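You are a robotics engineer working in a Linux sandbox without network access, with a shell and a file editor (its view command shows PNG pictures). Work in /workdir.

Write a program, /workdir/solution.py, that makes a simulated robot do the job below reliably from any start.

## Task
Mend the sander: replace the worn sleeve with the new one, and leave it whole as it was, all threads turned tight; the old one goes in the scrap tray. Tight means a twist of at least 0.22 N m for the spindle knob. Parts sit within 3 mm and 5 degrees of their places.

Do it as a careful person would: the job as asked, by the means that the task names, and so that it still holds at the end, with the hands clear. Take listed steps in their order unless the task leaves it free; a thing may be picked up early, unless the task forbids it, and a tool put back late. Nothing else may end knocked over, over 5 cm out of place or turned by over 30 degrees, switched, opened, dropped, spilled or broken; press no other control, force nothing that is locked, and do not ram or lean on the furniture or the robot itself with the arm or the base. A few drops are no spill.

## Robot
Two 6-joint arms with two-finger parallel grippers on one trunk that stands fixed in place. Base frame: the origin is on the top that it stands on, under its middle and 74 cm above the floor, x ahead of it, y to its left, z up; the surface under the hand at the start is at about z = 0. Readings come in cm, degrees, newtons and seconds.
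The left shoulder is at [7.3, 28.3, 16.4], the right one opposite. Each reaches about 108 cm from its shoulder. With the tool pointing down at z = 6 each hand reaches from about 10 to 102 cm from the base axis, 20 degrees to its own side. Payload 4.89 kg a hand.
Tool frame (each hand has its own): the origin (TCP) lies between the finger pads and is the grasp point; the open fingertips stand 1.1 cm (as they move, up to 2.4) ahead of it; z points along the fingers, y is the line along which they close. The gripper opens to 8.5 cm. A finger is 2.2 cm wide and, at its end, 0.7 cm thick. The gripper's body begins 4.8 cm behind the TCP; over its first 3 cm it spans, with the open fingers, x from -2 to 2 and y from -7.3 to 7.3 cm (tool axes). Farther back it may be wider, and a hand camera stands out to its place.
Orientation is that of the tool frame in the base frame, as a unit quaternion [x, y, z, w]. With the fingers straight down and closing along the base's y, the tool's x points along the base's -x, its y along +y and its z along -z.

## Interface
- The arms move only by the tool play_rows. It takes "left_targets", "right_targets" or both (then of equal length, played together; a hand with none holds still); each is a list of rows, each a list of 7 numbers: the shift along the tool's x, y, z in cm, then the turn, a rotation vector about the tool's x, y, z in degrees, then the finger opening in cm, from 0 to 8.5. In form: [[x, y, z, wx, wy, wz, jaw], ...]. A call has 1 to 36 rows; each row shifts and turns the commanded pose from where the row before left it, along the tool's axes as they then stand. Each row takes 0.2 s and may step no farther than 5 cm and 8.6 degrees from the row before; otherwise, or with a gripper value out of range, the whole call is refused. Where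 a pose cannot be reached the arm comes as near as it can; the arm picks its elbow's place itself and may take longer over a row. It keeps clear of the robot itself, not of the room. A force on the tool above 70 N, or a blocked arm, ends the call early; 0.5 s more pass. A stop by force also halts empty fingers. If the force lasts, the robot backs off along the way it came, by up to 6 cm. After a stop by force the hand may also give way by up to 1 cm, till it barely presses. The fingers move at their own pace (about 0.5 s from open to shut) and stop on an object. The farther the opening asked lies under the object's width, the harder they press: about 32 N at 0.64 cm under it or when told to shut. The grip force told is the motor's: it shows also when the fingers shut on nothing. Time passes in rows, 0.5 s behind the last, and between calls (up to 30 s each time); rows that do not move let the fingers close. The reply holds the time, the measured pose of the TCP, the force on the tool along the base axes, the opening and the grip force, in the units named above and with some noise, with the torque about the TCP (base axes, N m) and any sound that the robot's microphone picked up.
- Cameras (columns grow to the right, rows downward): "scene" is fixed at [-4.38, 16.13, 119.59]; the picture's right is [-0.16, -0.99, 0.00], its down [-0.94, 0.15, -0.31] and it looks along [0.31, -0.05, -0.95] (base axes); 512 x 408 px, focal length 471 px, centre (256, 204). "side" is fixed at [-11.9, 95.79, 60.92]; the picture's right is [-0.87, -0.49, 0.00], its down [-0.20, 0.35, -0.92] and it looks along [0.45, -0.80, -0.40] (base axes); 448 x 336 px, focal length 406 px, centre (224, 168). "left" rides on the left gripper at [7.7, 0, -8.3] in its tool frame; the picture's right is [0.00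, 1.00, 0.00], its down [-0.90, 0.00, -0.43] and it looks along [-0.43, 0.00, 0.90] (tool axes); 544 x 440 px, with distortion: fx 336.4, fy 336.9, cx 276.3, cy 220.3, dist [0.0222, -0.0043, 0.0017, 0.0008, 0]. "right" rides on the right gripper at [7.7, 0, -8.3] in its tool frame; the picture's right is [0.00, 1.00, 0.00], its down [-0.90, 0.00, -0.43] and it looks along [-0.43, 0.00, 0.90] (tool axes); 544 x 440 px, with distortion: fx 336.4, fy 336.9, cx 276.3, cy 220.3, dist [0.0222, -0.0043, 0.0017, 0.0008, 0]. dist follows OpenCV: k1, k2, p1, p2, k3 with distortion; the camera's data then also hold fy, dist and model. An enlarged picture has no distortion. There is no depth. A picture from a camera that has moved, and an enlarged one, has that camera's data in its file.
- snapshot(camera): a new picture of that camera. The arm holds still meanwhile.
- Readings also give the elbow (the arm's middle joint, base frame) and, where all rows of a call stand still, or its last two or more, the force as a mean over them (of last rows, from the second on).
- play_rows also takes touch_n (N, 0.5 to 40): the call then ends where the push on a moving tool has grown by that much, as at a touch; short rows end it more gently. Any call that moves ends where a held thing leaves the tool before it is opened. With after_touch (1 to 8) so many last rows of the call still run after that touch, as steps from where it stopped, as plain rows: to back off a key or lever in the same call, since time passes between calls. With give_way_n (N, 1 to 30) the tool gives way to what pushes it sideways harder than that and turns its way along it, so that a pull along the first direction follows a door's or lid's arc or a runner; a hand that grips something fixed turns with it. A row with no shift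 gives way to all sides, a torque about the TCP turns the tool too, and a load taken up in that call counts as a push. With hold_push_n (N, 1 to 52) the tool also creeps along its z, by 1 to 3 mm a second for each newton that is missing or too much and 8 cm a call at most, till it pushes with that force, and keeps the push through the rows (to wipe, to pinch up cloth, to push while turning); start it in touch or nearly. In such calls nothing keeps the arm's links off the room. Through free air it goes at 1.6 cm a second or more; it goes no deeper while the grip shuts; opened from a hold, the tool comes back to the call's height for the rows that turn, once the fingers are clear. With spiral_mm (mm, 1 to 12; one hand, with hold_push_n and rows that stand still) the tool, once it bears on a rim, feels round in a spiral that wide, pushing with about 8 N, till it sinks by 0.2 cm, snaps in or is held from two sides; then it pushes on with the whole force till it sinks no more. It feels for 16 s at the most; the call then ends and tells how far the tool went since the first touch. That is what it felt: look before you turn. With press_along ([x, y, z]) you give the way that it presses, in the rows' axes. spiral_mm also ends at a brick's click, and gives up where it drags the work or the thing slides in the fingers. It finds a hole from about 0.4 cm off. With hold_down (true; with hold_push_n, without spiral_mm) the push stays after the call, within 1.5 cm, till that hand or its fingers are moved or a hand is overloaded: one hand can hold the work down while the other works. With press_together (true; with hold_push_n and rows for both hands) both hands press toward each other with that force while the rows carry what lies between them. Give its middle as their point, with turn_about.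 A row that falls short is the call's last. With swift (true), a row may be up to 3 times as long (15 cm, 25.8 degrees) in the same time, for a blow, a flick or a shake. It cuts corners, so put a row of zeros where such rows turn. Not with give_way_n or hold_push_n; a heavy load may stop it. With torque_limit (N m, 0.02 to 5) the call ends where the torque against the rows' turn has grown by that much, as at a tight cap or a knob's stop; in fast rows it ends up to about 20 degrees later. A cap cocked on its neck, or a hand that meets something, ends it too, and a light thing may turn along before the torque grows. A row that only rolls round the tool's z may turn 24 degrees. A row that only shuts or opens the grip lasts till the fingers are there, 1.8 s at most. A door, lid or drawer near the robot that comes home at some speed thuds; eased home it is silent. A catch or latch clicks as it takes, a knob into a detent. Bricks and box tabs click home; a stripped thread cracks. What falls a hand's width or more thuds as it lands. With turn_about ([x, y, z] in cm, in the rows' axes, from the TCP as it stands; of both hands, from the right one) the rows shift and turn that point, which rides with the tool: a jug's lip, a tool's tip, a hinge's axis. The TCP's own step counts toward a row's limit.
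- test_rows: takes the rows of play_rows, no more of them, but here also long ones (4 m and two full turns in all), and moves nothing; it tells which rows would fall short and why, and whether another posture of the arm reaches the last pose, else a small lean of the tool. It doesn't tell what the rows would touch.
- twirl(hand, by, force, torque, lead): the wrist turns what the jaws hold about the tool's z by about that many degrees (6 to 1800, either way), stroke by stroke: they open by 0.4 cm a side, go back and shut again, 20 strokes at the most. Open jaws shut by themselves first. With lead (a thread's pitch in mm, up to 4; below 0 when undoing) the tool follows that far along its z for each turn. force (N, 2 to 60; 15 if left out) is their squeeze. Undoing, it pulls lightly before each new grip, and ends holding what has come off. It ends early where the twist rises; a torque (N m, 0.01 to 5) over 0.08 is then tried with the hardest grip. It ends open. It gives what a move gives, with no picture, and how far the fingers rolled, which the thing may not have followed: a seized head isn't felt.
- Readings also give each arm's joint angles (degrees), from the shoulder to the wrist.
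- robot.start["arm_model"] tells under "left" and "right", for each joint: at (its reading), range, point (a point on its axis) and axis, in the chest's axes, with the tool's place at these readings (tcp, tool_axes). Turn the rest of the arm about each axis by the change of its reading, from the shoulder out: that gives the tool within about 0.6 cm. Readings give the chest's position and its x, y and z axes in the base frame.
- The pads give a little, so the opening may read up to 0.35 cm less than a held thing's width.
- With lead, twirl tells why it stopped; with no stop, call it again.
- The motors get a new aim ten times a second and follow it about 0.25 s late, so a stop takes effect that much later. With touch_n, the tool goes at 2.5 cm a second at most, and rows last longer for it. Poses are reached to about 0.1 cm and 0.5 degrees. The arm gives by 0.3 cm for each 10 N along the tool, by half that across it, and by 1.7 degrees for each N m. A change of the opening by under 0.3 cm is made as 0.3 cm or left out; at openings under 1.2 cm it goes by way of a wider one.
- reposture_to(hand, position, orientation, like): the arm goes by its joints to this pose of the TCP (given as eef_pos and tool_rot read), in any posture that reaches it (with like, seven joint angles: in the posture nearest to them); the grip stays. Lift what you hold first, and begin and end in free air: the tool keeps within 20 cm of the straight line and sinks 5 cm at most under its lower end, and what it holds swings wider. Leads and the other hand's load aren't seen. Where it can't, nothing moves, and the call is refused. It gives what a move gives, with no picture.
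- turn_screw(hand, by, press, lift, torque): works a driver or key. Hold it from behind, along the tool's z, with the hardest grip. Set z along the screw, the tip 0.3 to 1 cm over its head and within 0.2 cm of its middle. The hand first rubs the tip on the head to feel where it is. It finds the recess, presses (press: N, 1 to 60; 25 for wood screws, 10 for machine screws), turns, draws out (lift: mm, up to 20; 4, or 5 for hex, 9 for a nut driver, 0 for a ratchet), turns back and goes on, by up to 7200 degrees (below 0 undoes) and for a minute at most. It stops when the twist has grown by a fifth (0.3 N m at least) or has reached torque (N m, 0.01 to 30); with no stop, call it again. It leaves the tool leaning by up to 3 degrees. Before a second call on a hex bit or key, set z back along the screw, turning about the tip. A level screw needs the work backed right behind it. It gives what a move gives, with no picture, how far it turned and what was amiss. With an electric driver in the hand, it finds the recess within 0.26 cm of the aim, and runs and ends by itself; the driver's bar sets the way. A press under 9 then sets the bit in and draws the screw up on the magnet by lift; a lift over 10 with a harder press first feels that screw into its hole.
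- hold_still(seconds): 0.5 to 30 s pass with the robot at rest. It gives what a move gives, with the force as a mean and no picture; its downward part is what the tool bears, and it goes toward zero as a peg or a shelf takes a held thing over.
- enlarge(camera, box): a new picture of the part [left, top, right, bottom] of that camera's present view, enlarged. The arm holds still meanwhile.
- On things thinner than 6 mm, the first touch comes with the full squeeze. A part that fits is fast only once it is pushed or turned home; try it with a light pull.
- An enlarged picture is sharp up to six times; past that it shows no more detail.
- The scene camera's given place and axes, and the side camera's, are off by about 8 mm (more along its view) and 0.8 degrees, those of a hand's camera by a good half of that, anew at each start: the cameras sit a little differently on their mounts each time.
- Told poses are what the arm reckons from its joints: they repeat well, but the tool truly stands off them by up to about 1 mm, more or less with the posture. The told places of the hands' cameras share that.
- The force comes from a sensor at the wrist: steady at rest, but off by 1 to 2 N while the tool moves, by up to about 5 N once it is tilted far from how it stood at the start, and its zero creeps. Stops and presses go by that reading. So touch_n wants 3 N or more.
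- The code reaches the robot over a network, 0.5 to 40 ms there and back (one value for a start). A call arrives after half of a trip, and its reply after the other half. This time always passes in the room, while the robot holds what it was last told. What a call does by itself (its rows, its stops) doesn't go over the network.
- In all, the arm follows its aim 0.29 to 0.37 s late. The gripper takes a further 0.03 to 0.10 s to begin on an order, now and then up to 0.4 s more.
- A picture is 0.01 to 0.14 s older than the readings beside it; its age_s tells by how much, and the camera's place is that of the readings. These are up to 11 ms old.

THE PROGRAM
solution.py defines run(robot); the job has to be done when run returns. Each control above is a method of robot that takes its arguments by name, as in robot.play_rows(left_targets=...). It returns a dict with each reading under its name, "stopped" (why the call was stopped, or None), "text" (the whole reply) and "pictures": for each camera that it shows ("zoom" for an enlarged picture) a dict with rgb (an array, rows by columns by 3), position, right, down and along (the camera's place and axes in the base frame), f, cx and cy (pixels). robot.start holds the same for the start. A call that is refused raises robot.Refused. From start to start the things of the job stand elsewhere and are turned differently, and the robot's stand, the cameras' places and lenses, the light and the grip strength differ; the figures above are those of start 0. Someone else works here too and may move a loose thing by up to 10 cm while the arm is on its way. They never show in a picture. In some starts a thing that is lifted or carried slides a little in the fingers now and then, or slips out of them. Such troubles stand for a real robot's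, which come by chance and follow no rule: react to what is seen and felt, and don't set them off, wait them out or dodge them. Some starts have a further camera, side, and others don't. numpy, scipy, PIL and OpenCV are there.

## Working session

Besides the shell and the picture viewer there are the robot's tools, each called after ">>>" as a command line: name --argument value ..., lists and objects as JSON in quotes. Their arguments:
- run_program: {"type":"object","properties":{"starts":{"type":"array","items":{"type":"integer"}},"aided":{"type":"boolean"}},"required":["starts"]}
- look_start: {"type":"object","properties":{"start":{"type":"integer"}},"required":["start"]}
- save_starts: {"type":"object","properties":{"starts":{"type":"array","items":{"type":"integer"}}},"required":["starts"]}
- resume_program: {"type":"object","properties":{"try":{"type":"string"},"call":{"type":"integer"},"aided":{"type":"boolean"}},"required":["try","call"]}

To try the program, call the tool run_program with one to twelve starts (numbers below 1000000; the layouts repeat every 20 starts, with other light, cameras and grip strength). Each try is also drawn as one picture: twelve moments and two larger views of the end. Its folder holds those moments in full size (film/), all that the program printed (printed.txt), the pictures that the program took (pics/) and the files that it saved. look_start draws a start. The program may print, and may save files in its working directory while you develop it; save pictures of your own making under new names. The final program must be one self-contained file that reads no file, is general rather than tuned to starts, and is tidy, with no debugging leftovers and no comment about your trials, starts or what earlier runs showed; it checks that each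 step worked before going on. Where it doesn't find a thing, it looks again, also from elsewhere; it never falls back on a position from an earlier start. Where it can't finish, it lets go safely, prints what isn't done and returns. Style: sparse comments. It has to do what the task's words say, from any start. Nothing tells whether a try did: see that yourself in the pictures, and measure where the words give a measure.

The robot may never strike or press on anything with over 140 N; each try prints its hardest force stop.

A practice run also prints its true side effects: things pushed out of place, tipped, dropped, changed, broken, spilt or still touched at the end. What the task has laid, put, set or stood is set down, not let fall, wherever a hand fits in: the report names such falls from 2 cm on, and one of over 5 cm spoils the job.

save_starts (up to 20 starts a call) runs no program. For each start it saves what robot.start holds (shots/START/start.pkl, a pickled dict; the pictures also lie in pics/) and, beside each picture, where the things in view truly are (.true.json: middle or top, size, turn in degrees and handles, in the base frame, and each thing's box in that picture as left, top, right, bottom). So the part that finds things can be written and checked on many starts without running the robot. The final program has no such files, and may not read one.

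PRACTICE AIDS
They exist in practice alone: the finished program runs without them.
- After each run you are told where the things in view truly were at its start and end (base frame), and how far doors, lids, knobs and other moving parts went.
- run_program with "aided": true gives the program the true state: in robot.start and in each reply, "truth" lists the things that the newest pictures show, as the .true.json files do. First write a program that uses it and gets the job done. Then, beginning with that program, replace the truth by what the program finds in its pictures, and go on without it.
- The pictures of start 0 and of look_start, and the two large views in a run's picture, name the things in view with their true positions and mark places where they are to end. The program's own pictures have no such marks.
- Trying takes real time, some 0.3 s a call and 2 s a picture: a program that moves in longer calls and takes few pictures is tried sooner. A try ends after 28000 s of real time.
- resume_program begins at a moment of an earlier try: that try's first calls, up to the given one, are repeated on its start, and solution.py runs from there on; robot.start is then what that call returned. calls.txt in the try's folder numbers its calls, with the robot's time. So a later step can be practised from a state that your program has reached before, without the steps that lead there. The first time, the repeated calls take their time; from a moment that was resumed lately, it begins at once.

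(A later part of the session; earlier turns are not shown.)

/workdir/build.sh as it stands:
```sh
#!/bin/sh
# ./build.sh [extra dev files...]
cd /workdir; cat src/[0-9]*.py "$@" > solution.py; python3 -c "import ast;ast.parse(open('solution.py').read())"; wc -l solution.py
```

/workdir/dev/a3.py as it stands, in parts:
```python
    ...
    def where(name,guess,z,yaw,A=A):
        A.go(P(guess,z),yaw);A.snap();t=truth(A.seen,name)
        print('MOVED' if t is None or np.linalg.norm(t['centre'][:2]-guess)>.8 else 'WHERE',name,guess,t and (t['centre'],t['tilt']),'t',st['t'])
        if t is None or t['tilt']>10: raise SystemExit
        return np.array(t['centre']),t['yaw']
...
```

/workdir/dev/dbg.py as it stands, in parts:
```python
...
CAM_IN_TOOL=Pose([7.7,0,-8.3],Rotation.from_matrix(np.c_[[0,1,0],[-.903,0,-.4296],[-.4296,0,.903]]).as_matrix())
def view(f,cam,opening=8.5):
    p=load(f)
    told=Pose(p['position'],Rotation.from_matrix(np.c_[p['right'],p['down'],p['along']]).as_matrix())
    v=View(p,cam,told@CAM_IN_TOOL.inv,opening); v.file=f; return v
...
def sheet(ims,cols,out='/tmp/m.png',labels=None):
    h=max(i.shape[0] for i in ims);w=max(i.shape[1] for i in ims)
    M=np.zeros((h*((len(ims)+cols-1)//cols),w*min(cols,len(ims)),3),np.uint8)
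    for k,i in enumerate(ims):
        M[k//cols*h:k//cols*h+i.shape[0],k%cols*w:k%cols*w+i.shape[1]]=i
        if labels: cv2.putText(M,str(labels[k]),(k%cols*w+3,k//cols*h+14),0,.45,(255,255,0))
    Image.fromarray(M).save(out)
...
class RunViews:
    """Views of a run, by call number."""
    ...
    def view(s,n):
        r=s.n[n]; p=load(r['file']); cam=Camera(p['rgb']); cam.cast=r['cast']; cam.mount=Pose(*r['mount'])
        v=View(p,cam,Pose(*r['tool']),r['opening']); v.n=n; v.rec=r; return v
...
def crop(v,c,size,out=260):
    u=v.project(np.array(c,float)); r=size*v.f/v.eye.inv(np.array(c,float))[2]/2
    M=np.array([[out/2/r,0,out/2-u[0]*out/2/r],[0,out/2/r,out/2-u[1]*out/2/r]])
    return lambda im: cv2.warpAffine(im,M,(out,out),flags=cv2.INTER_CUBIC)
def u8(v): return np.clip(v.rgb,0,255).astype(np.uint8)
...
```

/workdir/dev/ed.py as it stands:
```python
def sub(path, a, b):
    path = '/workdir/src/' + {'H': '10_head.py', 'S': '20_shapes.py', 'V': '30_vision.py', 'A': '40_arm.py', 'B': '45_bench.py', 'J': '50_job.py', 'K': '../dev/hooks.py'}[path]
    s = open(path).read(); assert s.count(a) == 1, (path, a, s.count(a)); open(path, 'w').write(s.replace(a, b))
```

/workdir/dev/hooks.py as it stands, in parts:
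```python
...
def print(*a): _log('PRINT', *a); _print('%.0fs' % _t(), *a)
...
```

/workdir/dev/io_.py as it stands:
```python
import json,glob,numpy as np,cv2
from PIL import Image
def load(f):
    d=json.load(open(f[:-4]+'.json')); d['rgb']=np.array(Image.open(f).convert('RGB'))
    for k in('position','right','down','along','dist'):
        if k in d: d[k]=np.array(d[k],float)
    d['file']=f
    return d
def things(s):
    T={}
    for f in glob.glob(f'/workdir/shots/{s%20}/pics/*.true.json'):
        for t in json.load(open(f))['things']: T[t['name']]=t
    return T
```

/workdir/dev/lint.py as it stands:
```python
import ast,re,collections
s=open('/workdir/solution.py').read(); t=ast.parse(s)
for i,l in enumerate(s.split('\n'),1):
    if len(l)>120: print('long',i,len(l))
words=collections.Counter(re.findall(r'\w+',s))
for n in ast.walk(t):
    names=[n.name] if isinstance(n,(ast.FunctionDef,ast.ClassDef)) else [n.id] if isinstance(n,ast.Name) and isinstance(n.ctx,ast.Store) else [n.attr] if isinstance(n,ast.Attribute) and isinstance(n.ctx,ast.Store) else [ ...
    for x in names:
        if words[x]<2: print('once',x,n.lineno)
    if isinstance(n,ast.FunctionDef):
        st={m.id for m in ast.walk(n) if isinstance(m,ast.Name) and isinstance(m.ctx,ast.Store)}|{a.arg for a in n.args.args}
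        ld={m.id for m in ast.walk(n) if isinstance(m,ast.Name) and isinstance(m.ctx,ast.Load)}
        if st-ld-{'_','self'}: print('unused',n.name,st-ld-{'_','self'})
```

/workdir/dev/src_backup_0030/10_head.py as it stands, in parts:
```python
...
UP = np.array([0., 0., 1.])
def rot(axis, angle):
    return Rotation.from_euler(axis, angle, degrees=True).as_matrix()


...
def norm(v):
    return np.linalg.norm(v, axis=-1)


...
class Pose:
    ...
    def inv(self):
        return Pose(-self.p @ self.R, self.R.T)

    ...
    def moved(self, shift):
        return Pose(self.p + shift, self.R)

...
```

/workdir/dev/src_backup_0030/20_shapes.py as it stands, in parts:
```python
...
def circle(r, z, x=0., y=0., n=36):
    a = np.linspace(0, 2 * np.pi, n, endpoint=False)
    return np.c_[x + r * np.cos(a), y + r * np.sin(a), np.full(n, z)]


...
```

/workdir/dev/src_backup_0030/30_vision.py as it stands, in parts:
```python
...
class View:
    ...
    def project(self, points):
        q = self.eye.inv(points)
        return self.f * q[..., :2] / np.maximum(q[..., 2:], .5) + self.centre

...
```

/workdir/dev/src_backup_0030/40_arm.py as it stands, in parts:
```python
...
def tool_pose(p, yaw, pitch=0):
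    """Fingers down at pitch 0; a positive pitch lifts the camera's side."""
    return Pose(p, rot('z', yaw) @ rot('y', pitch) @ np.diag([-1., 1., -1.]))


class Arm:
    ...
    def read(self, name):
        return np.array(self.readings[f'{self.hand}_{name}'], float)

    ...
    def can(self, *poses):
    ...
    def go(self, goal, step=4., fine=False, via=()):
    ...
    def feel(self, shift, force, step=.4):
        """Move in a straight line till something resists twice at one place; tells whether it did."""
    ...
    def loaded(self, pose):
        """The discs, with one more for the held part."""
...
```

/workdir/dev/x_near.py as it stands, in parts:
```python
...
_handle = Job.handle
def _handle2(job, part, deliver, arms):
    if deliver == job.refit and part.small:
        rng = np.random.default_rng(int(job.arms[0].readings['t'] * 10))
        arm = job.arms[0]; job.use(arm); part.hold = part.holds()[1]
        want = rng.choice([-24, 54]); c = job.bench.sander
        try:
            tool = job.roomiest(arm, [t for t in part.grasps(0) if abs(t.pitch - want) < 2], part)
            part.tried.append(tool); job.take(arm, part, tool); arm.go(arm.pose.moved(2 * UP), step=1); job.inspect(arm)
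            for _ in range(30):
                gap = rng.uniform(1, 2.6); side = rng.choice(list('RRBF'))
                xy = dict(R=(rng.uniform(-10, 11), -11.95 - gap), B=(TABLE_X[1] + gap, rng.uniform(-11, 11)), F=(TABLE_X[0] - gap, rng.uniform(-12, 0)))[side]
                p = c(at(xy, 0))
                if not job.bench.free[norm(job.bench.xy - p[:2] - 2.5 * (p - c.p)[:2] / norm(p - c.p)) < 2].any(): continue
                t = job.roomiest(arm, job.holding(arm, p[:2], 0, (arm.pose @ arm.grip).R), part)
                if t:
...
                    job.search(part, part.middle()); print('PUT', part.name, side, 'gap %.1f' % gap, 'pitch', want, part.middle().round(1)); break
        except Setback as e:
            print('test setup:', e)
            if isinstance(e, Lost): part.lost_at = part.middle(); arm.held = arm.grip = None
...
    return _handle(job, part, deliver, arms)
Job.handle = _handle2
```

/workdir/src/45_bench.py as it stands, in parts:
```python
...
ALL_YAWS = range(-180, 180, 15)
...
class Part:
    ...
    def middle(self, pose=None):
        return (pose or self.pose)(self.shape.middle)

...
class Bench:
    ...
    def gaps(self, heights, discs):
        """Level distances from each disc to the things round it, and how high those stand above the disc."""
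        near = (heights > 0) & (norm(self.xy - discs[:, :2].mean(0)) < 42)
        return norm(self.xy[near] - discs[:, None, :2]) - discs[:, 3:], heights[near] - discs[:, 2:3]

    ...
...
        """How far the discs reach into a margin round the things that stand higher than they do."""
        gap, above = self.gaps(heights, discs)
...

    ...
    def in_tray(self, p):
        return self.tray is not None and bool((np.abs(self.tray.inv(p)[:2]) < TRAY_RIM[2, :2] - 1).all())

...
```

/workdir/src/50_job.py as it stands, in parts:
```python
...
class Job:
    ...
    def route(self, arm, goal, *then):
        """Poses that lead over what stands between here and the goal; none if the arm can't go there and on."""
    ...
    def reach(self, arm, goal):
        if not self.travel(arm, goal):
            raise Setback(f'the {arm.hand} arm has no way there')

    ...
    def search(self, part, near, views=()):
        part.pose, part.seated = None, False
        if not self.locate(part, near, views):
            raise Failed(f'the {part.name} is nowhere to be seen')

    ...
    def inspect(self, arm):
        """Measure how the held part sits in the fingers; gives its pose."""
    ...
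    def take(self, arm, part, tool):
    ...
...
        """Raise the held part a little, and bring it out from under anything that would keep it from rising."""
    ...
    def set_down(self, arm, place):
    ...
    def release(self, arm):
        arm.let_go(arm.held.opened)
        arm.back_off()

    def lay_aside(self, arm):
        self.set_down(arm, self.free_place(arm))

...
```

>>> resume_program --try "039_start43" --call 781

```text
start 43: the program ran to its end; ended at 831 s after 8 calls; force stops 1, the hardest at 105 N; side effects: sp knob is still touched; picture: runs/040_start43/film.png
truly, at the start (base frame, cm): new sleeve middle [40.6, -38.5, 3.8], turned -49.0 degrees; collar washer middle [33.2, -4.0, 19.7], turned -90.0 degrees; spindle guard middle [35.9, -4.0, 19.0], turned -90.0 degrees; spindle knob middle [33.2, -4.0, 21.6], turned -90.0 degrees; worn sleeve middle [33.2, -4.0, 15.2], turned -90.0 degrees; scrap top [35.2, 21.0, 0.4], turned -87.0 degrees; leaflet middle [58.9, 36.4, 13.3], turned -84.0 degrees
truly, at the end (base frame, cm): new sleeve middle [33.2, -4.1, 15.2], turned -2.0 degrees; collar washer middle [33.3, -4.0, 19.7], turned 100.0 degrees; spindle guard middle [58.9, -6.0, 7.8], turned -106.0 degrees; spindle knob middle [40.0, -32.0, 1.7], turned -41.0 degrees; worn sleeve middle [35.1, 21.0, 4.2], turned -150.0 degrees; scrap top [35.2, 21.0, 0.4], turned -87.0 degrees; wood stain tin middle [68.7, -53.0, 5.9], turned -54.0 degrees
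824.8 [39.44, -32.89, 2.63] [-0.5, 4.8, -6.1] [0.39, -0.43, -0.26] 3.27
825.3 and): the force on the tool passed its limit at 105 N ( [39.5, -32.96, 2.64] [-0.2, 3.8, -4.2] [0.31, -0.31, -0.19] 3.27
826.1  [39.47, -32.96, 2.71] [0.1, 3.8, -2.0] [0.14, -0.22, -0.16] 3.27
826.9  [39.48, -32.96, 2.68] [-0.2, 3.8, -3.3] [0.21, -0.26, -0.21] 3.27
827.7  [39.47, -32.95, 2.69] [-0.4, 3.7, -3.3] [0.2, -0.27, -0.22] 3.27
828.5  [39.47, -32.95, 2.69] [-0.4, 3.5, -3.3] [0.21, -0.27, -0.21] 3.27
829.2  [39.47, -32.95, 2.69] [-0.1, 3.6, -3.5] [0.22, -0.27, -0.19] 3.27
830.0  [39.47, -32.95, 2.69] [-0.2, 3.9, -3.4] [0.21, -0.27, -0.22] 3.27
830.8  [39.47, -32.95, 2.69] [-0.2, 3.5, -3.4] [0.23, -0.27, -0.19] 3.27
```

>>> resume_program --try "030_start119" --call 313

```text
start 119: the program ran to its end; ended at 361 s after 8 calls; force stops 1, the hardest at 70 N; side effects: sp washer is still touched; picture: runs/041_start119/film.png
truly, at the start (base frame, cm): new sleeve middle [34.7, -13.7, 3.8], turned -101.0 degrees; collar washer middle [28.2, 6.0, 19.7], turned -90.0 degrees; spindle guard middle [30.9, 6.0, 19.0], turned -90.0 degrees; spindle knob middle [28.2, 6.0, 21.6], turned -90.0 degrees; worn sleeve middle [28.2, 6.0, 15.2], turned -90.0 degrees; scrap top [30.2, 31.0, 0.4], turned -87.0 degrees; leaflet middle [55.5, 40.3, 13.3], turned -81.0 degrees
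truly, at the end (base frame, cm): new sleeve middle [28.2, 6.0, 15.2], turned -83.0 degrees; collar washer middle [28.2, 6.0, 19.8], turned 29.0 degrees; spindle guard middle [53.1, -2.0, 7.8], turned -106.0 degrees; spindle knob middle [22.0, -13.9, 1.2], turned -33.0 degrees; worn sleeve middle [30.3, 31.1, 4.2], turned -44.0 degrees; scrap top [30.2, 31.0, 0.4], turned -87.0 degrees; scrap tray middle [30.2, 31.0, 1.5], turned -87.0 degrees; leaflet middle [55.5, 40.3, 13.3], turned -81.0 degrees
354.2 [28.21, 5.94, 21.89] [0.6, 0.3, 1.3] [-0.02, 0.06, 0.03] 2.36
354.8 and): the force on the tool passed its limit at 70 N (t [28.17, 5.94, 21.9] [0.8, 0.3, -0.1] [-0.04, 0.11, 0.02] 2.32
355.7  [28.17, 5.95, 21.92] [0.6, 0.3, 0.2] [-0.04, 0.07, 0.01] 2.32
356.6  [28.17, 5.95, 21.92] [0.9, -0.1, 0.1] [0.02, 0.14, 0.01] 2.32
357.5  [28.17, 5.95, 21.92] [0.9, 0.3, -0.1] [-0.04, 0.13, 0.01] 2.32
358.4  [28.17, 5.95, 21.92] [0.6, 0.2, -0.1] [-0.03, 0.09, 0.01] 2.32
359.2  [28.17, 5.95, 21.92] [0.8, 0.1, 0.1] [-0.02, 0.11, 0.02] 2.32
360.1  [28.17, 5.95, 21.92] [0.5, 0.1, -0.2] [-0.02, 0.07, 0.02] 2.32
361.0  [28.17, 5.95, 21.92] [0.7, 0.0, 0.0] [-0.01, 0.1, 0.01] 2.32
```

```bash
cd /workdir && PYTHONPATH=dev python3 - <<'E'
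from ed import sub
sub('J', "self.draw_off(arm) if part.seated else arm.go(arm.pose.moved(2 * UP), step=1)", "self.draw_off(arm) if part.seated else self.lift_clear(arm)")
sub('J', """    def draw_off(self, arm):
""", """    def lift_clear(self, arm):
        \"\"\"Raise the held part a little, and bring it out from under anything that would keep it from rising.\"\"\"
        heights = self.bench.heights(skip=arm.held)
        arm.go(arm.pose.moved(2 * UP), step=1)
        if not self.bench.in_tray(arm.held.middle()):
            start = arm.pose
            poses = [start.moved(far * rot('z', yaw)[:, 0]) for far in range(1, 6) for yaw in ALL_YAWS]
            goal = min([start, *poses],
                       key=lambda pose: self.bench.overlap(heights, arm.loaded(pose)) + .1 * norm(pose.p - start.p))
            if goal is not start and arm.can(goal):
                arm.go(goal, step=1)

    def draw_off(self, arm):
""")
sub('B', """    def lift_needed(self, heights, discs):
""", """    def overlap(self, heights, discs):
        \"\"\"How far the discs reach into a margin round the things that stand higher than they do.\"\"\"
        gap, above = self.gaps(heights, discs)
        return np.where(above > 0, 1.2 - gap, 0).max(1, initial=0).sum()

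    def lift_needed(self, heights, discs):
""")
sub('B', """        self.times_shown[norm(self.xy - p[:2]) < 3] = np.inf
""", """        near = norm(self.xy - p[:2]) < 3
        self.times_shown[near], self.explained[near] = np.inf, True
""")
sub('J', """        cost[cramped | (from_base > 72)] = np.inf
""", """        if part.askew:
            cramped |= norm(bench.xy - part.tried[-1].p[:2]) < 7
        cost[cramped | (from_base > 72)] = np.inf
""")
sub('J', """            back = rot('z', yaw)[:, 0] * (.3 * (height + 8.3) - 7.7)
            pose = tool_pose(np.minimum(point + height * UP - back, [self.bench.back - 13, np.inf, np.inf]), yaw)
""", """            place = point[:2] - rot('z', yaw)[:2, 0] * (.3 * (height + 8.3) - 7.7)
            x, y = arm.base + (place - arm.base) * max(1, 26 / norm(place - arm.base))
            pose = tool_pose([min(x, self.bench.back - 13), y, point[2] + height], yaw)
""")
E
python3 - <<'E'
s=open('/workdir/dev/x_near.py').read()
s=s.replace("""                if t:
                    job.set_down(arm, t @ arm.grip); print(""","""                if t:
                    out = dict(R=[0, -4, 0], B=[4, 0, 0], F=[-4, 0, 0])[side]; pre = t.moved(np.array(out) + 2 * UP)
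                    if not job.route(arm, pre, t): continue
                    job.reach(arm, pre); arm.go(t.moved(2 * UP), step=1); arm.feel(-2.6 * UP, 3.5, step=.3); job.inspect(arm); job.release(arm)
                    job.search(part, part.middle()); print(""")
s=s.replace("job.take(arm, part, tool);","part.tried.append(tool); job.take(arm, part, tool);")
s=s.replace("    return _handle(job, part, deliver, arms)","        if arm.held: job.lay_aside(arm)\n    return _handle(job, part, deliver, arms)")
open('/workdir/dev/x_near.py','w').write(s)
E
./build.sh; python3 dev/lint.py; ./build.sh dev/hooks.py dev/x_near.py
```

```text
1553 solution.py
once run 1539
once __call__ 43
once __matmul__ 46
1655 solution.py
```

>>> run_program --starts '[40,41,43,44,45,46,47,49]' --aided true

```text
start 40: the program ran to its end; ended at 610 s after 590 calls; force stops 0; side effects: none; picture: runs/042_start40/film.png
truly, at the start (base frame, cm): new sleeve middle [27.1, -17.9, 3.8], turned -77.0 degrees; collar washer middle [23.2, 6.0, 19.7], turned -90.0 degrees; spindle guard middle [25.9, 6.0, 19.0], turned -90.0 degrees; spindle knob middle [23.2, 6.0, 21.6], turned -90.0 degrees; worn sleeve middle [23.2, 6.0, 15.2], turned -90.0 degrees; scrap top [25.2, 31.0, 0.4], turned -87.0 degrees; leaflet middle [55.3, 41.1, 13.3], turned -85.0 degrees
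truly, at the end (base frame, cm): new sleeve middle [23.2, 6.0, 15.2], turned -47.0 degrees; collar washer middle [23.2, 5.9, 19.7], turned 168.0 degrees; spindle guard middle [26.0, 6.0, 19.0], turned -90.0 degrees; spindle knob middle [23.2, 6.0, 21.6], turned 115.0 degrees; worn sleeve middle [25.3, 31.0, 4.2], turned -56.0 degrees; scrap top [25.2, 31.0, 0.4], turned -87.0 degrees; leaflet middle [55.3, 41.1, 13.3], turned -85.0 degrees
342s test setup: it did not come between the fingers
417s PUT knob R gap 1.3 pitch -24 [32.9 -7.2  1.2]
604s The sander is mended.

start 41: the program ran to its end; ended at 646 s after 605 calls; force stops 0; side effects: none; picture: runs/042_start41/film.png
truly, at the start (base frame, cm): new sleeve middle [38.7, -21.4, 3.8], turned -102.0 degrees; collar washer middle [28.2, -4.0, 19.7], turned -90.0 degrees; spindle guard middle [30.9, -4.0, 19.0], turned -90.0 degrees; spindle knob middle [28.2, -4.0, 21.6], turned -90.0 degrees; worn sleeve middle [28.2, -4.0, 15.2], turned -90.0 degrees; scrap top [30.2, 21.0, 0.4], turned -87.0 degrees; leaflet middle [52.4, 33.8, 13.3], turned -97.0 degrees
truly, at the end (base frame, cm): new sleeve middle [28.2, -4.1, 15.2], turned -69.0 degrees; collar washer middle [28.3, -4.0, 19.7], turned -50.0 degrees; spindle guard middle [31.0, -4.0, 19.0], turned -90.0 degrees; spindle knob middle [28.2, -4.0, 21.6], turned 89.0 degrees; worn sleeve middle [30.2, 21.1, 4.2], turned -59.0 degrees; leaflet middle [52.4, 33.8, 13.3], turned -97.0 degrees
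356s test setup: the right arm fell short
445s PUT knob F gap 1.5 pitch -24 [16.8 -8.6  1.2]
641s The sander is mended.

start 43: the program ran to its end; ended at 629 s after 635 calls; force stops 0; side effects: none; picture: runs/042_start43/film.png
truly, at the start (base frame, cm): new sleeve middle [40.6, -38.5, 3.8], turned -49.0 degrees; collar washer middle [33.2, -4.0, 19.7], turned -90.0 degrees; spindle guard middle [35.9, -4.0, 19.0], turned -90.0 degrees; spindle knob middle [33.2, -4.0, 21.6], turned -90.0 degrees; worn sleeve middle [33.2, -4.0, 15.2], turned -90.0 degrees; scrap top [35.2, 21.0, 0.4], turned -87.0 degrees; leaflet middle [58.9, 36.4, 13.3], turned -84.0 degrees
truly, at the end (base frame, cm): new sleeve middle [33.2, -3.9, 15.2], turned 14.0 degrees; collar washer middle [33.2, -4.0, 19.7], turned -80.0 degrees; spindle guard middle [35.9, -4.0, 19.0], turned -90.0 degrees; spindle knob middle [33.2, -4.0, 21.6], turned -18.0 degrees; worn sleeve middle [35.2, 21.0, 4.2], turned -165.0 degrees; scrap top [35.2, 21.0, 0.4], turned -87.0 degrees
339s PUT washer F gap 1.9 pitch -24 [ 21.4 -11.    0.7]
434s PUT knob R gap 1.4 pitch -24 [ 32.1 -17.4   1.2]
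623s The sander is mended.

start 44: the program ran to its end; ended at 671 s after 575 calls; force stops 1, the hardest at 93 N; side effects: none; picture: runs/042_start44/film.png
truly, at the start (base frame, cm): new sleeve middle [42.9, -13.6, 3.8], turned 4.0 degrees; collar washer middle [33.2, 11.0, 19.7], turned -90.0 degrees; spindle guard middle [35.9, 11.0, 19.0], turned -90.0 degrees; spindle knob middle [33.2, 11.0, 21.6], turned -90.0 degrees; worn sleeve middle [33.2, 11.0, 15.2], turned -90.0 degrees; scrap top [35.2, 36.0, 0.4], turned -87.0 degrees; leaflet middle [64.4, 37.4, 13.3], turned -95.0 degrees; scrap tray middle [35.2, 36.0, 1.5], turned -87.0 degrees
truly, at the end (base frame, cm): new sleeve middle [33.2, 11.0, 15.2], turned 49.0 degrees; collar washer middle [33.2, 11.0, 19.7], turned -103.0 degrees; spindle guard middle [35.9, 11.0, 19.0], turned -90.0 degrees; spindle knob middle [33.2, 11.0, 21.6], turned 71.0 degrees; worn sleeve middle [35.2, 36.0, 4.2], turned -42.0 degrees; scrap top [35.2, 36.0, 0.4], turned -87.0 degrees
381s PUT washer R gap 1.8 pitch 54 [41.2 -2.9  0.6]
483s test setup: the right arm was stopped: stopped in row 2 (right hand): the force on the tool passed its limit at 93 N (the readings are from after the stop); the commanded pose is now the measured one
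665s The sander is mended.

start 45: the program ran to its end; ended at 699 s after 651 calls; force stops 0; side effects: none; picture: runs/042_start45/film.png
truly, at the start (base frame, cm): new sleeve middle [38.8, -45.2, 3.8], turned -10.0 degrees; collar washer middle [28.2, -9.0, 19.7], turned -90.0 degrees; spindle guard middle [30.9, -9.0, 19.0], turned -90.0 degrees; spindle knob middle [28.2, -9.0, 21.6], turned -90.0 degrees; worn sleeve middle [28.2, -9.0, 15.2], turned -90.0 degrees; scrap top [30.2, 16.0, 0.4], turned -87.0 degrees; wood stain tin middle [63.7, -58.0, 5.9], turned -54.0 degrees
truly, at the end (base frame, cm): new sleeve middle [28.1, -9.0, 15.2], turned 49.0 degrees; collar washer middle [28.3, -9.0, 19.7], turned -64.0 degrees; spindle guard middle [30.9, -9.0, 19.0], turned -91.0 degrees; spindle knob middle [28.2, -9.0, 21.6], turned -35.0 degrees; worn sleeve middle [30.2, 16.0, 4.2], turned -60.0 degrees; scrap top [30.2, 16.0, 0.4], turned -87.0 degrees
376s PUT washer R gap 2.2 pitch -24 [ 33.3 -23.2   0.7]
480s PUT knob R gap 2.1 pitch -24 [ 29.2 -23.    1.2]
694s The sander is mended.

start 46: the program ran to its end; ended at 759 s after 694 calls; force stops 0; side effects: none; picture: runs/042_start46/film.png
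truly, at the start (base frame, cm): new sleeve middle [43.3, -22.8, 3.8], turned -113.0 degrees; collar washer middle [33.2, -4.0, 19.7], turned -90.0 degrees; spindle guard middle [35.9, -4.0, 19.0], turned -90.0 degrees; spindle knob middle [33.2, -4.0, 21.6], turned -90.0 degrees; worn sleeve middle [33.2, -4.0, 15.2], turned -90.0 degrees; scrap top [35.2, 21.0, 0.4], turned -87.0 degrees
truly, at the end (base frame, cm): new sleeve middle [33.2, -4.0, 15.2], turned -84.0 degrees; collar washer middle [33.2, -4.0, 19.7], turned 95.0 degrees; spindle guard middle [35.9, -4.0, 19.0], turned -90.0 degrees; spindle knob middle [33.2, -4.0, 21.6], turned 47.0 degrees; worn sleeve middle [35.1, 20.9, 4.2], turned 75.0 degrees; scrap top [35.2, 21.0, 0.4], turned -87.0 degrees
362s PUT washer R gap 1.1 pitch -24 [ 28.2 -16.8   0.7]
422s washer: it slipped out of the fingers; trying again
507s PUT knob R gap 2.4 pitch -24 [ 25.4 -18.3   1.2]
522s knob: something is in the fingers' way; trying again
546s knob: something is in the fingers' way; trying again
567s knob: something is in the fingers' way; trying again
590s knob: something is in the fingers' way; trying again
753s The sander is mended.

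start 47: the program ran to its end; ended at 592 s after 502 calls; force stops 0; side effects: none; picture: runs/042_start47/film.png
truly, at the start (base frame, cm): new sleeve middle [28.6, -15.9, 3.8], turned 172.0 degrees; collar washer middle [33.2, 1.0, 19.7], turned -90.0 degrees; spindle guard middle [35.9, 1.0, 19.0], turned -90.0 degrees; spindle knob middle [33.2, 1.0, 21.6], turned -90.0 degrees; worn sleeve middle [33.2, 1.0, 15.2], turned -90.0 degrees; scrap top [35.2, 26.0, 0.4], turned -87.0 degrees; leaflet middle [62.1, 36.8, 13.3], turned -75.0 degrees; scrap tray middle [35.2, 26.0, 1.5], turned -87.0 degrees
truly, at the end (base frame, cm): rubber drum middle [33.2, 1.0, 15.2], turned -90.0 degrees; new sleeve middle [33.2, 1.0, 15.2], turned -172.0 degrees; collar washer middle [45.5, 11.9, 1.3], turned -128.0 degrees; spindle guard middle [58.9, -6.1, 7.8], turned -105.0 degrees; spindle knob middle [43.9, -19.1, 1.2], turned -1.0 degrees; worn sleeve middle [35.1, 26.0, 4.2], turned -46.0 degrees; scrap top [35.2, 26.0, 0.4], turned -87.0 degrees
379s PUT washer B gap 1.0 pitch 54 [45.5 11.9  1.3]
388s washer: the hands find no way to it; trying again
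443s washer: the hands find no way to it; trying again
461s washer: the hands find no way to it; trying again
480s washer: the hands find no way to it; trying again
498s washer: the hands find no way to it; trying again
516s washer: the hands find no way to it; trying again
535s washer: the hands find no way to it; trying again
555s washer: the hands find no way to it; trying again
573s washer: the hands find no way to it; trying again
592s washer: the hands find no way to it; trying again
592s Not done: fit the washer and what follows (the washer could not be handled).

start 49: the program ran to its end; ended at 685 s after 823 calls; force stops 0; side effects: none; picture: runs/042_start49/film.png
truly, at the start (base frame, cm): new sleeve middle [14.5, -22.1, 3.8], turned 127.0 degrees; collar washer middle [23.2, -4.0, 19.7], turned -90.0 degrees; spindle guard middle [25.9, -4.0, 19.0], turned -90.0 degrees; spindle knob middle [23.2, -4.0, 21.6], turned -90.0 degrees; worn sleeve middle [23.2, -4.0, 15.2], turned -90.0 degrees; leaflet middle [46.4, 27.5, 13.3], turned -92.0 degrees
truly, at the end (base frame, cm): new sleeve middle [23.1, -4.0, 15.2], turned 142.0 degrees; collar washer middle [23.1, -4.0, 19.7], turned 9.0 degrees; spindle guard middle [25.9, -4.0, 19.0], turned -91.0 degrees; spindle knob middle [23.2, -4.0, 21.6], turned -14.0 degrees; worn sleeve middle [25.1, 20.9, 4.2], turned -61.0 degrees; leaflet middle [46.4, 27.5, 13.3], turned -92.0 degrees
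371s PUT washer F gap 1.9 pitch -24 [ 11.3 -14.4   0.7]
488s PUT knob R gap 2.1 pitch 54 [ 30.8 -17.9   1.3]
680s The sander is mended.
```

```bash
cd /workdir && grep -B8 "PRINT test setup" runs/042_start44/log.txt | grep -v "fit " | cut -c1-170; echo; awk '$1>506 && $1<615' runs/042_start46/log.txt | grep -E "roomiest.*yaw|> take|touch_n|PRINT" | cut -c1-140; echo; grep -B8 "PRINT test setup" runs/042_start41/log.txt | grep -v "fit " | cut -c1-200; grep -B8 "PRINT test setup" runs/042_start40/log.txt | cut -c1-170
```

```text
 470.7   roomiest right knob 24 map 21 None
 470.7   roomiest right knob 24 map 22 None
 470.7   roomiest right knob 24 map 23 yaw -14 pitch 54 twist -55 crowd 49.2
 473.1    #426 r n3  p[56.35, -6.01, 11.76] F[2.8, 0.5, -3.0] M0.240 op3.32 g43.3  
 477.6    #427 r n19  p[51.21, 10.92, 30.47] F[1.6, -3.1, 0.2] M-0.250 op3.32 g43.8  
 480.1    #428 r n9  p[51.16, 11.05, 4.72] F[1.1, -2.2, -0.4] M-0.140 op3.32 g44.2  
 481.6    #429 r n4  p[49.12, 10.97, 4.84] F[49.2, 6.2, -11.1] M-0.260 op3.32 g43.6  
 482.6    #430 r n2  p[49.14, 10.97, 4.85] F[2.8, -3.1, -0.4] M-0.310 op3.32 g43.7  stop); the commanded pose is now the measured one ['stops so far: 1, the hardest at 93
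 482.6 PRINT test setup: the right arm was stopped: stopped in row 2 (right hand): the force on the tool passed its limit at 93 N (the readings are from after the stop); 

 507.2 PRINT PUT knob R gap 2.4 pitch -24 [ 25.4 -18.3   1.2]
 507.2   roomiest right knob 24 map 21 yaw 75 pitch 0 twist 50 crowd 31.2
 507.2 > take right knob [ 25.44 -18.3    3.24] y75.0 t180.0 pitch 0
 519.7    #496 r n9 {'touch_n': 6} p[25.45, -18.36, 6.82] F[0.0, -0.5, -0.4] M0.030 op5.44 g0.1 es on the row's line, as far along as the to
 521.2    #497 r n7 {'touch_n': 6} p[25.36, -18.39, 5.6] F[-0.5, 0.2, -0.1] M0.000 op5.44 g0.1 es on the row's line, as far along as the too
 522.2    #498 r n5 {'touch_n': 6} p[25.39, -18.37, 5.52] F[-0.4, -1.1, -0.9] M0.040 op5.44 g0.1 es on the row's line, as far along as the t
 522.2 PRINT knob: something is in the fingers' way; trying again
 530.6   roomiest right knob 24 map 22 yaw 75 pitch 0 twist 50 crowd 31.2
 530.6 > take right knob [ 25.42 -18.29   3.16] y75.0 t180.0 pitch 0
 543.0    #518 r n9 {'touch_n': 6} p[25.37, -18.27, 7.28] F[0.0, 0.1, -0.4] M0.010 op5.44 g0.1 es on the row's line, as far along as the too
 544.1    #519 r n8 {'touch_n': 6} p[25.35, -18.3, 6.99] F[0.0, -0.2, -0.6] M0.020 op5.44 g0.1 es on the row's line, as far along as the too
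 545.2    #520 r n8 {'touch_n': 6} p[25.36, -18.34, 6.62] F[-0.2, -0.1, -0.6] M0.040 op5.44 g0.1 es on the row's line, as far along as the t
 546.3    #521 r n7 {'touch_n': 6} p[25.34, -18.36, 6.54] F[-0.6, -1.1, -0.9] M0.040 op5.44 g0.1 es on the row's line, as far along as the t
 546.3 PRINT knob: something is in the fingers' way; trying again
 554.3   roomiest right knob 24 map 23 yaw 75 pitch 0 twist 50 crowd 31.5
 554.3 > take right knob [ 25.44 -18.29   3.25] y75.0 t180.0 pitch 0
 564.8    #539 r n9 {'touch_n': 6} p[25.45, -18.26, 7.6] F[0.0, 0.2, -0.1] M0.010 op5.44 g0.2 es on the row's line, as far along as the tool
 565.9    #540 r n9 {'touch_n': 6} p[25.45, -18.28, 7.26] F[0.3, -0.1, -0.1] M0.000 op5.44 g0.1 es on the row's line, as far along as the to
 566.9    #541 r n8 {'touch_n': 6} p[25.42, -18.27, 7.19] F[0.2, -1.1, -0.3] M0.030 op5.44 g0.0 es on the row's line, as far along as the to
 566.9 PRINT knob: something is in the fingers' way; trying again
 574.4   roomiest right knob 24 map 24 yaw 75 pitch 0 twist 50 crowd 31.5
 574.4 > take right knob [ 25.41 -18.27   3.17] y75.0 t180.0 pitch 0
 584.2    #557 r n9 {'touch_n': 6} p[25.37, -18.31, 7.14] F[0.0, -0.3, -0.4] M0.010 op5.44 g0.1 es on the row's line, as far along as the to
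 585.5    #558 r n8 {'touch_n': 6} p[25.37, -18.36, 6.5] F[-0.4, -0.2, 0.0] M0.020 op5.44 g0.1 es on the row's line, as far along as the too
 586.5    #559 r n7 {'touch_n': 6} p[25.38, -18.32, 6.31] F[-0.1, -1.8, -1.3] M0.040 op5.44 g0.1 es on the row's line, as far along as the t
 587.5    #560 r n7 {'touch_n': 6} p[25.38, -18.33, 6.19] F[-0.6, -1.2, -1.6] M0.050 op5.44 g0.1 es on the row's line, as far along as the t
 588.7    #561 r n6 {'touch_n': 6} p[25.42, -18.34, 6.03] F[-0.5, -1.2, 1.0] M0.060 op5.44 g0.1 es on the row's line, as far along as the to
 589.9    #562 r n6 {'touch_n': 6} p[25.44, -18.37, 5.54] F[-0.3, -3.0, -1.6] M0.080 op5.44 g0.1 es on the row's line, as far along as the t
 589.9 PRINT knob: something is in the fingers' way; trying again
 597.8   roomiest right knob 24 map 25 yaw 90 pitch 0 twist 65 crowd 35.4
 597.8 > take right knob [ 25.44 -18.31   3.23] y90.0 t180.0 pitch 0
 610.8    #582 r n9 {'touch_n': 6} p[25.4, -18.33, 3.32] F[0.1, 0.4, 0.4] M0.020 op5.44 g0.1  

 347.2   roomiest right washer 24 map 10 yaw 180 pitch 54 twist 131 crowd 14.6
 347.2    #322 cannot of 9 right hand would fall short: row 6 (row 6: the arm would meet the robot's body; short by 4.8 cm and 26.0 degrees; another posture of the arm reaches the last pose)
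 347.2    #324 cannot of 8 right hand would fall short: row 6 (row 6: the arm would meet the robot's body; short by 4.8 cm and 26.0 degrees; another posture of the arm reaches the last pose)
 349.9    #326 r n7  p[34.59, -30.73, 23.76] F[-2.6, 4.0, -0.6] M0.660 op2.24 g39.5  
 353.9    #327 r n21  p[15.1, -16.54, 23.79] F[4.2, -5.6, -0.7] M0.200 op2.24 g39.4  ["right hand out of reach, approached as far as the arm can: row 17 (row 17: the arm would meet the robot's body; s
 354.8    #328 r n5  p[15.1, -16.53, 23.79] F[4.1, -5.6, -0.5] M0.220 op2.24 g39.7  ["right hand out of reach, approached as far as the arm can: row 1 (row 1: the arm would meet the robot's body; shor
 355.6    #329 r n5  p[15.09, -16.53, 23.79] F[4.7, -5.8, -0.6] M0.200 op2.24 g39.6  ["right hand out of reach, approached as far as the arm can: row 1 (row 1: the arm would meet the robot's body; sho
 356.4    #330 r n5  p[15.09, -16.53, 23.79] F[4.5, -5.9, -0.2] M0.230 op2.24 g39.8  ["right hand out of reach, approached as far as the arm can: row 1 (row 1: the arm would meet the robot's body; sho
 356.4 PRINT test setup: the right arm fell short
 335.6    #337 r n1  p[20.22, -18.36, 7.37] F[-0.1, -1.5, 0.0] M-0.070 op4.43 g0.1  
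 338.0    #338 r n9 {'touch_n': 6} p[19.41, -16.89, 3.69] F[0.2, -1.2, 0.1] M-0.040 op4.43 g0.1  ["right hand out of reach, approached as far as the arm can: row 9 (row 9
 338.8    #339 r n1  p[19.4, -16.85, 3.58] F[-0.2, -1.0, -0.4] M-0.030 op4.43 g0.0  ["right hand out of reach, approached as far as the arm can: row 1 (row 1: the arm wou
 339.6    #340 r n1  p[19.41, -16.85, 3.58] F[0.0, -1.4, -0.2] M-0.040 op4.43 g0.0  ["right hand out of reach, approached as far as the arm can: row 1 (row 1: the arm wou
 340.4    #341 r n1  p[19.41, -16.85, 3.58] F[0.0, -1.0, -0.2] M-0.030 op4.43 g0.0  ["right hand out of reach, approached as far as the arm can: row 1 (row 1: the arm wou
 341.3    #342 r n1  p[19.4, -16.85, 3.58] F[0.2, -1.0, -0.4] M-0.020 op4.43 g0.0  ["right hand out of reach, approached as far as the arm can: row 1 (row 1: the arm woul
 341.3   fit confirm collar washer v343 sup 0.67 [ 18.93 -16.02   0.05] y-104.1 t0.1 d [0.03 0.02 0.01] ERR [ 0.03 -0.02  0.05] tilt 0
 342.5    #344 r n1  p[19.54, -16.92, 3.88] F[0.7, -1.7, 5.9] M-0.070 op0.0 g29.2  
 342.5 PRINT test setup: it did not come between the fingers
```

```bash
cd /workdir && python3 - <<'E'
exec(open('/workdir/dev/dbg.py').read())
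ims=[];L=[]
for run,c in (('042_start47',np.array([33.2,1,0])),('042_start44',np.array([33.2,11,0]))):
    R=RunViews(run); best=[]
    for r in R.recs:
        if 'file' in r and not r['zoom']:
            e=(Pose(*r['tool'])@CAM_IN_TOOL); p=c+[12,0,4]; d=e.p-p
            q=e.inv(p)
            if q[2]>5 and abs(q[0]/q[2])<.7 and -.6<q[1]/q[2]<.4: best.append((d[0]/norm(d),r['n']))
    for _,n in sorted(best)[::-1][:3]:
        v=R.view(n); im=u8(v).copy()
        for x in (11.42,13,15):
            for z in (0,4):
                u=v.project(c+[x,0,z]).astype(int); cv2.circle(im,tuple(int(a) for a in u),1,(0,255,0) if z else (255,0,255),-1)
        ims.append(np.clip(255*(crop(v,c+[12,0,4],30,400)(im)/255.)**.55,0,255).astype(np.uint8)); L.append(f'{run} {n}')
sheet(ims,3,labels=L)
E
grep -h -B1 "> take" runs/027_*/log.txt runs/031_*/log.txt | grep roomiest | awk '{print $4, int($NF/5)*5}' | sort | uniq -c
```

```text
     33 guard 0
      1 guard 5
     14 knob 0
     15 new 0
     14 washer 0
      1 washer 15
     13 washer 20
     11 worn 15
      3 worn 20
```

View /tmp/m.png

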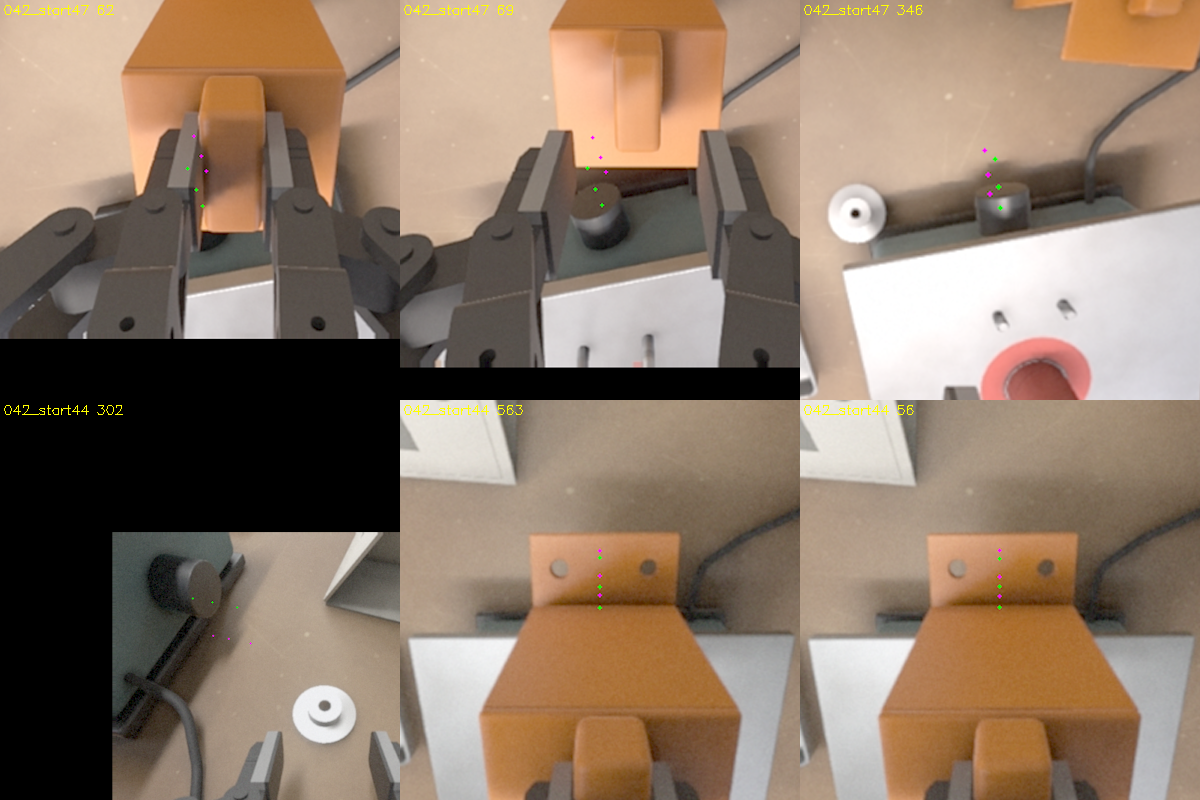

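```bash
cd /workdir && python3 - <<'E'
exec(open('/workdir/dev/dbg.py').read())
ims=[];L=[];best=[];RR={}
for run,c in (('042_start43',np.array([33.2,-4,0])),('042_start41',np.array([28.2,-4,0])),('042_start49',np.array([23.2,-4,0])),('039_start43',np.array([33.2,-4,0])),('039_start41',np.array([28.2,-4,0]))):
    R=RR[run]=RunViews(run)
    for r in R.recs:
        if 'file' in r and not r['zoom']:
            e=(Pose(*r['tool'])@CAM_IN_TOOL); p=c+[-10,-3,5]; d=e.p-p
            q=e.inv(p)
            if q[2]>5 and abs(q[0]/q[2])<.7 and -.6<q[1]/q[2]<.3: best.append((d[0]/norm(d),run,r['n'],c))
best.sort(key=lambda b:b[0])
for _,run,n,c in best[:18:3]:
    v=RR[run].view(n); im=u8(v).copy()
    for y in range(-12,13,2):
        for z in (0,5):
            u=v.project(c+[-9.95,y,z]).astype(int); cv2.circle(im,tuple(int(a) for a in u),1,(0,255,0) if z else (255,0,255),-1)
    ims.append(np.clip(255*(crop(v,c+[-10,-3,5],30,400)(im)/255.)**.55,0,255).astype(np.uint8)); L.append(f'{run} {n}')
sheet(ims,3,labels=L)
E
```

```text
(no output)
```

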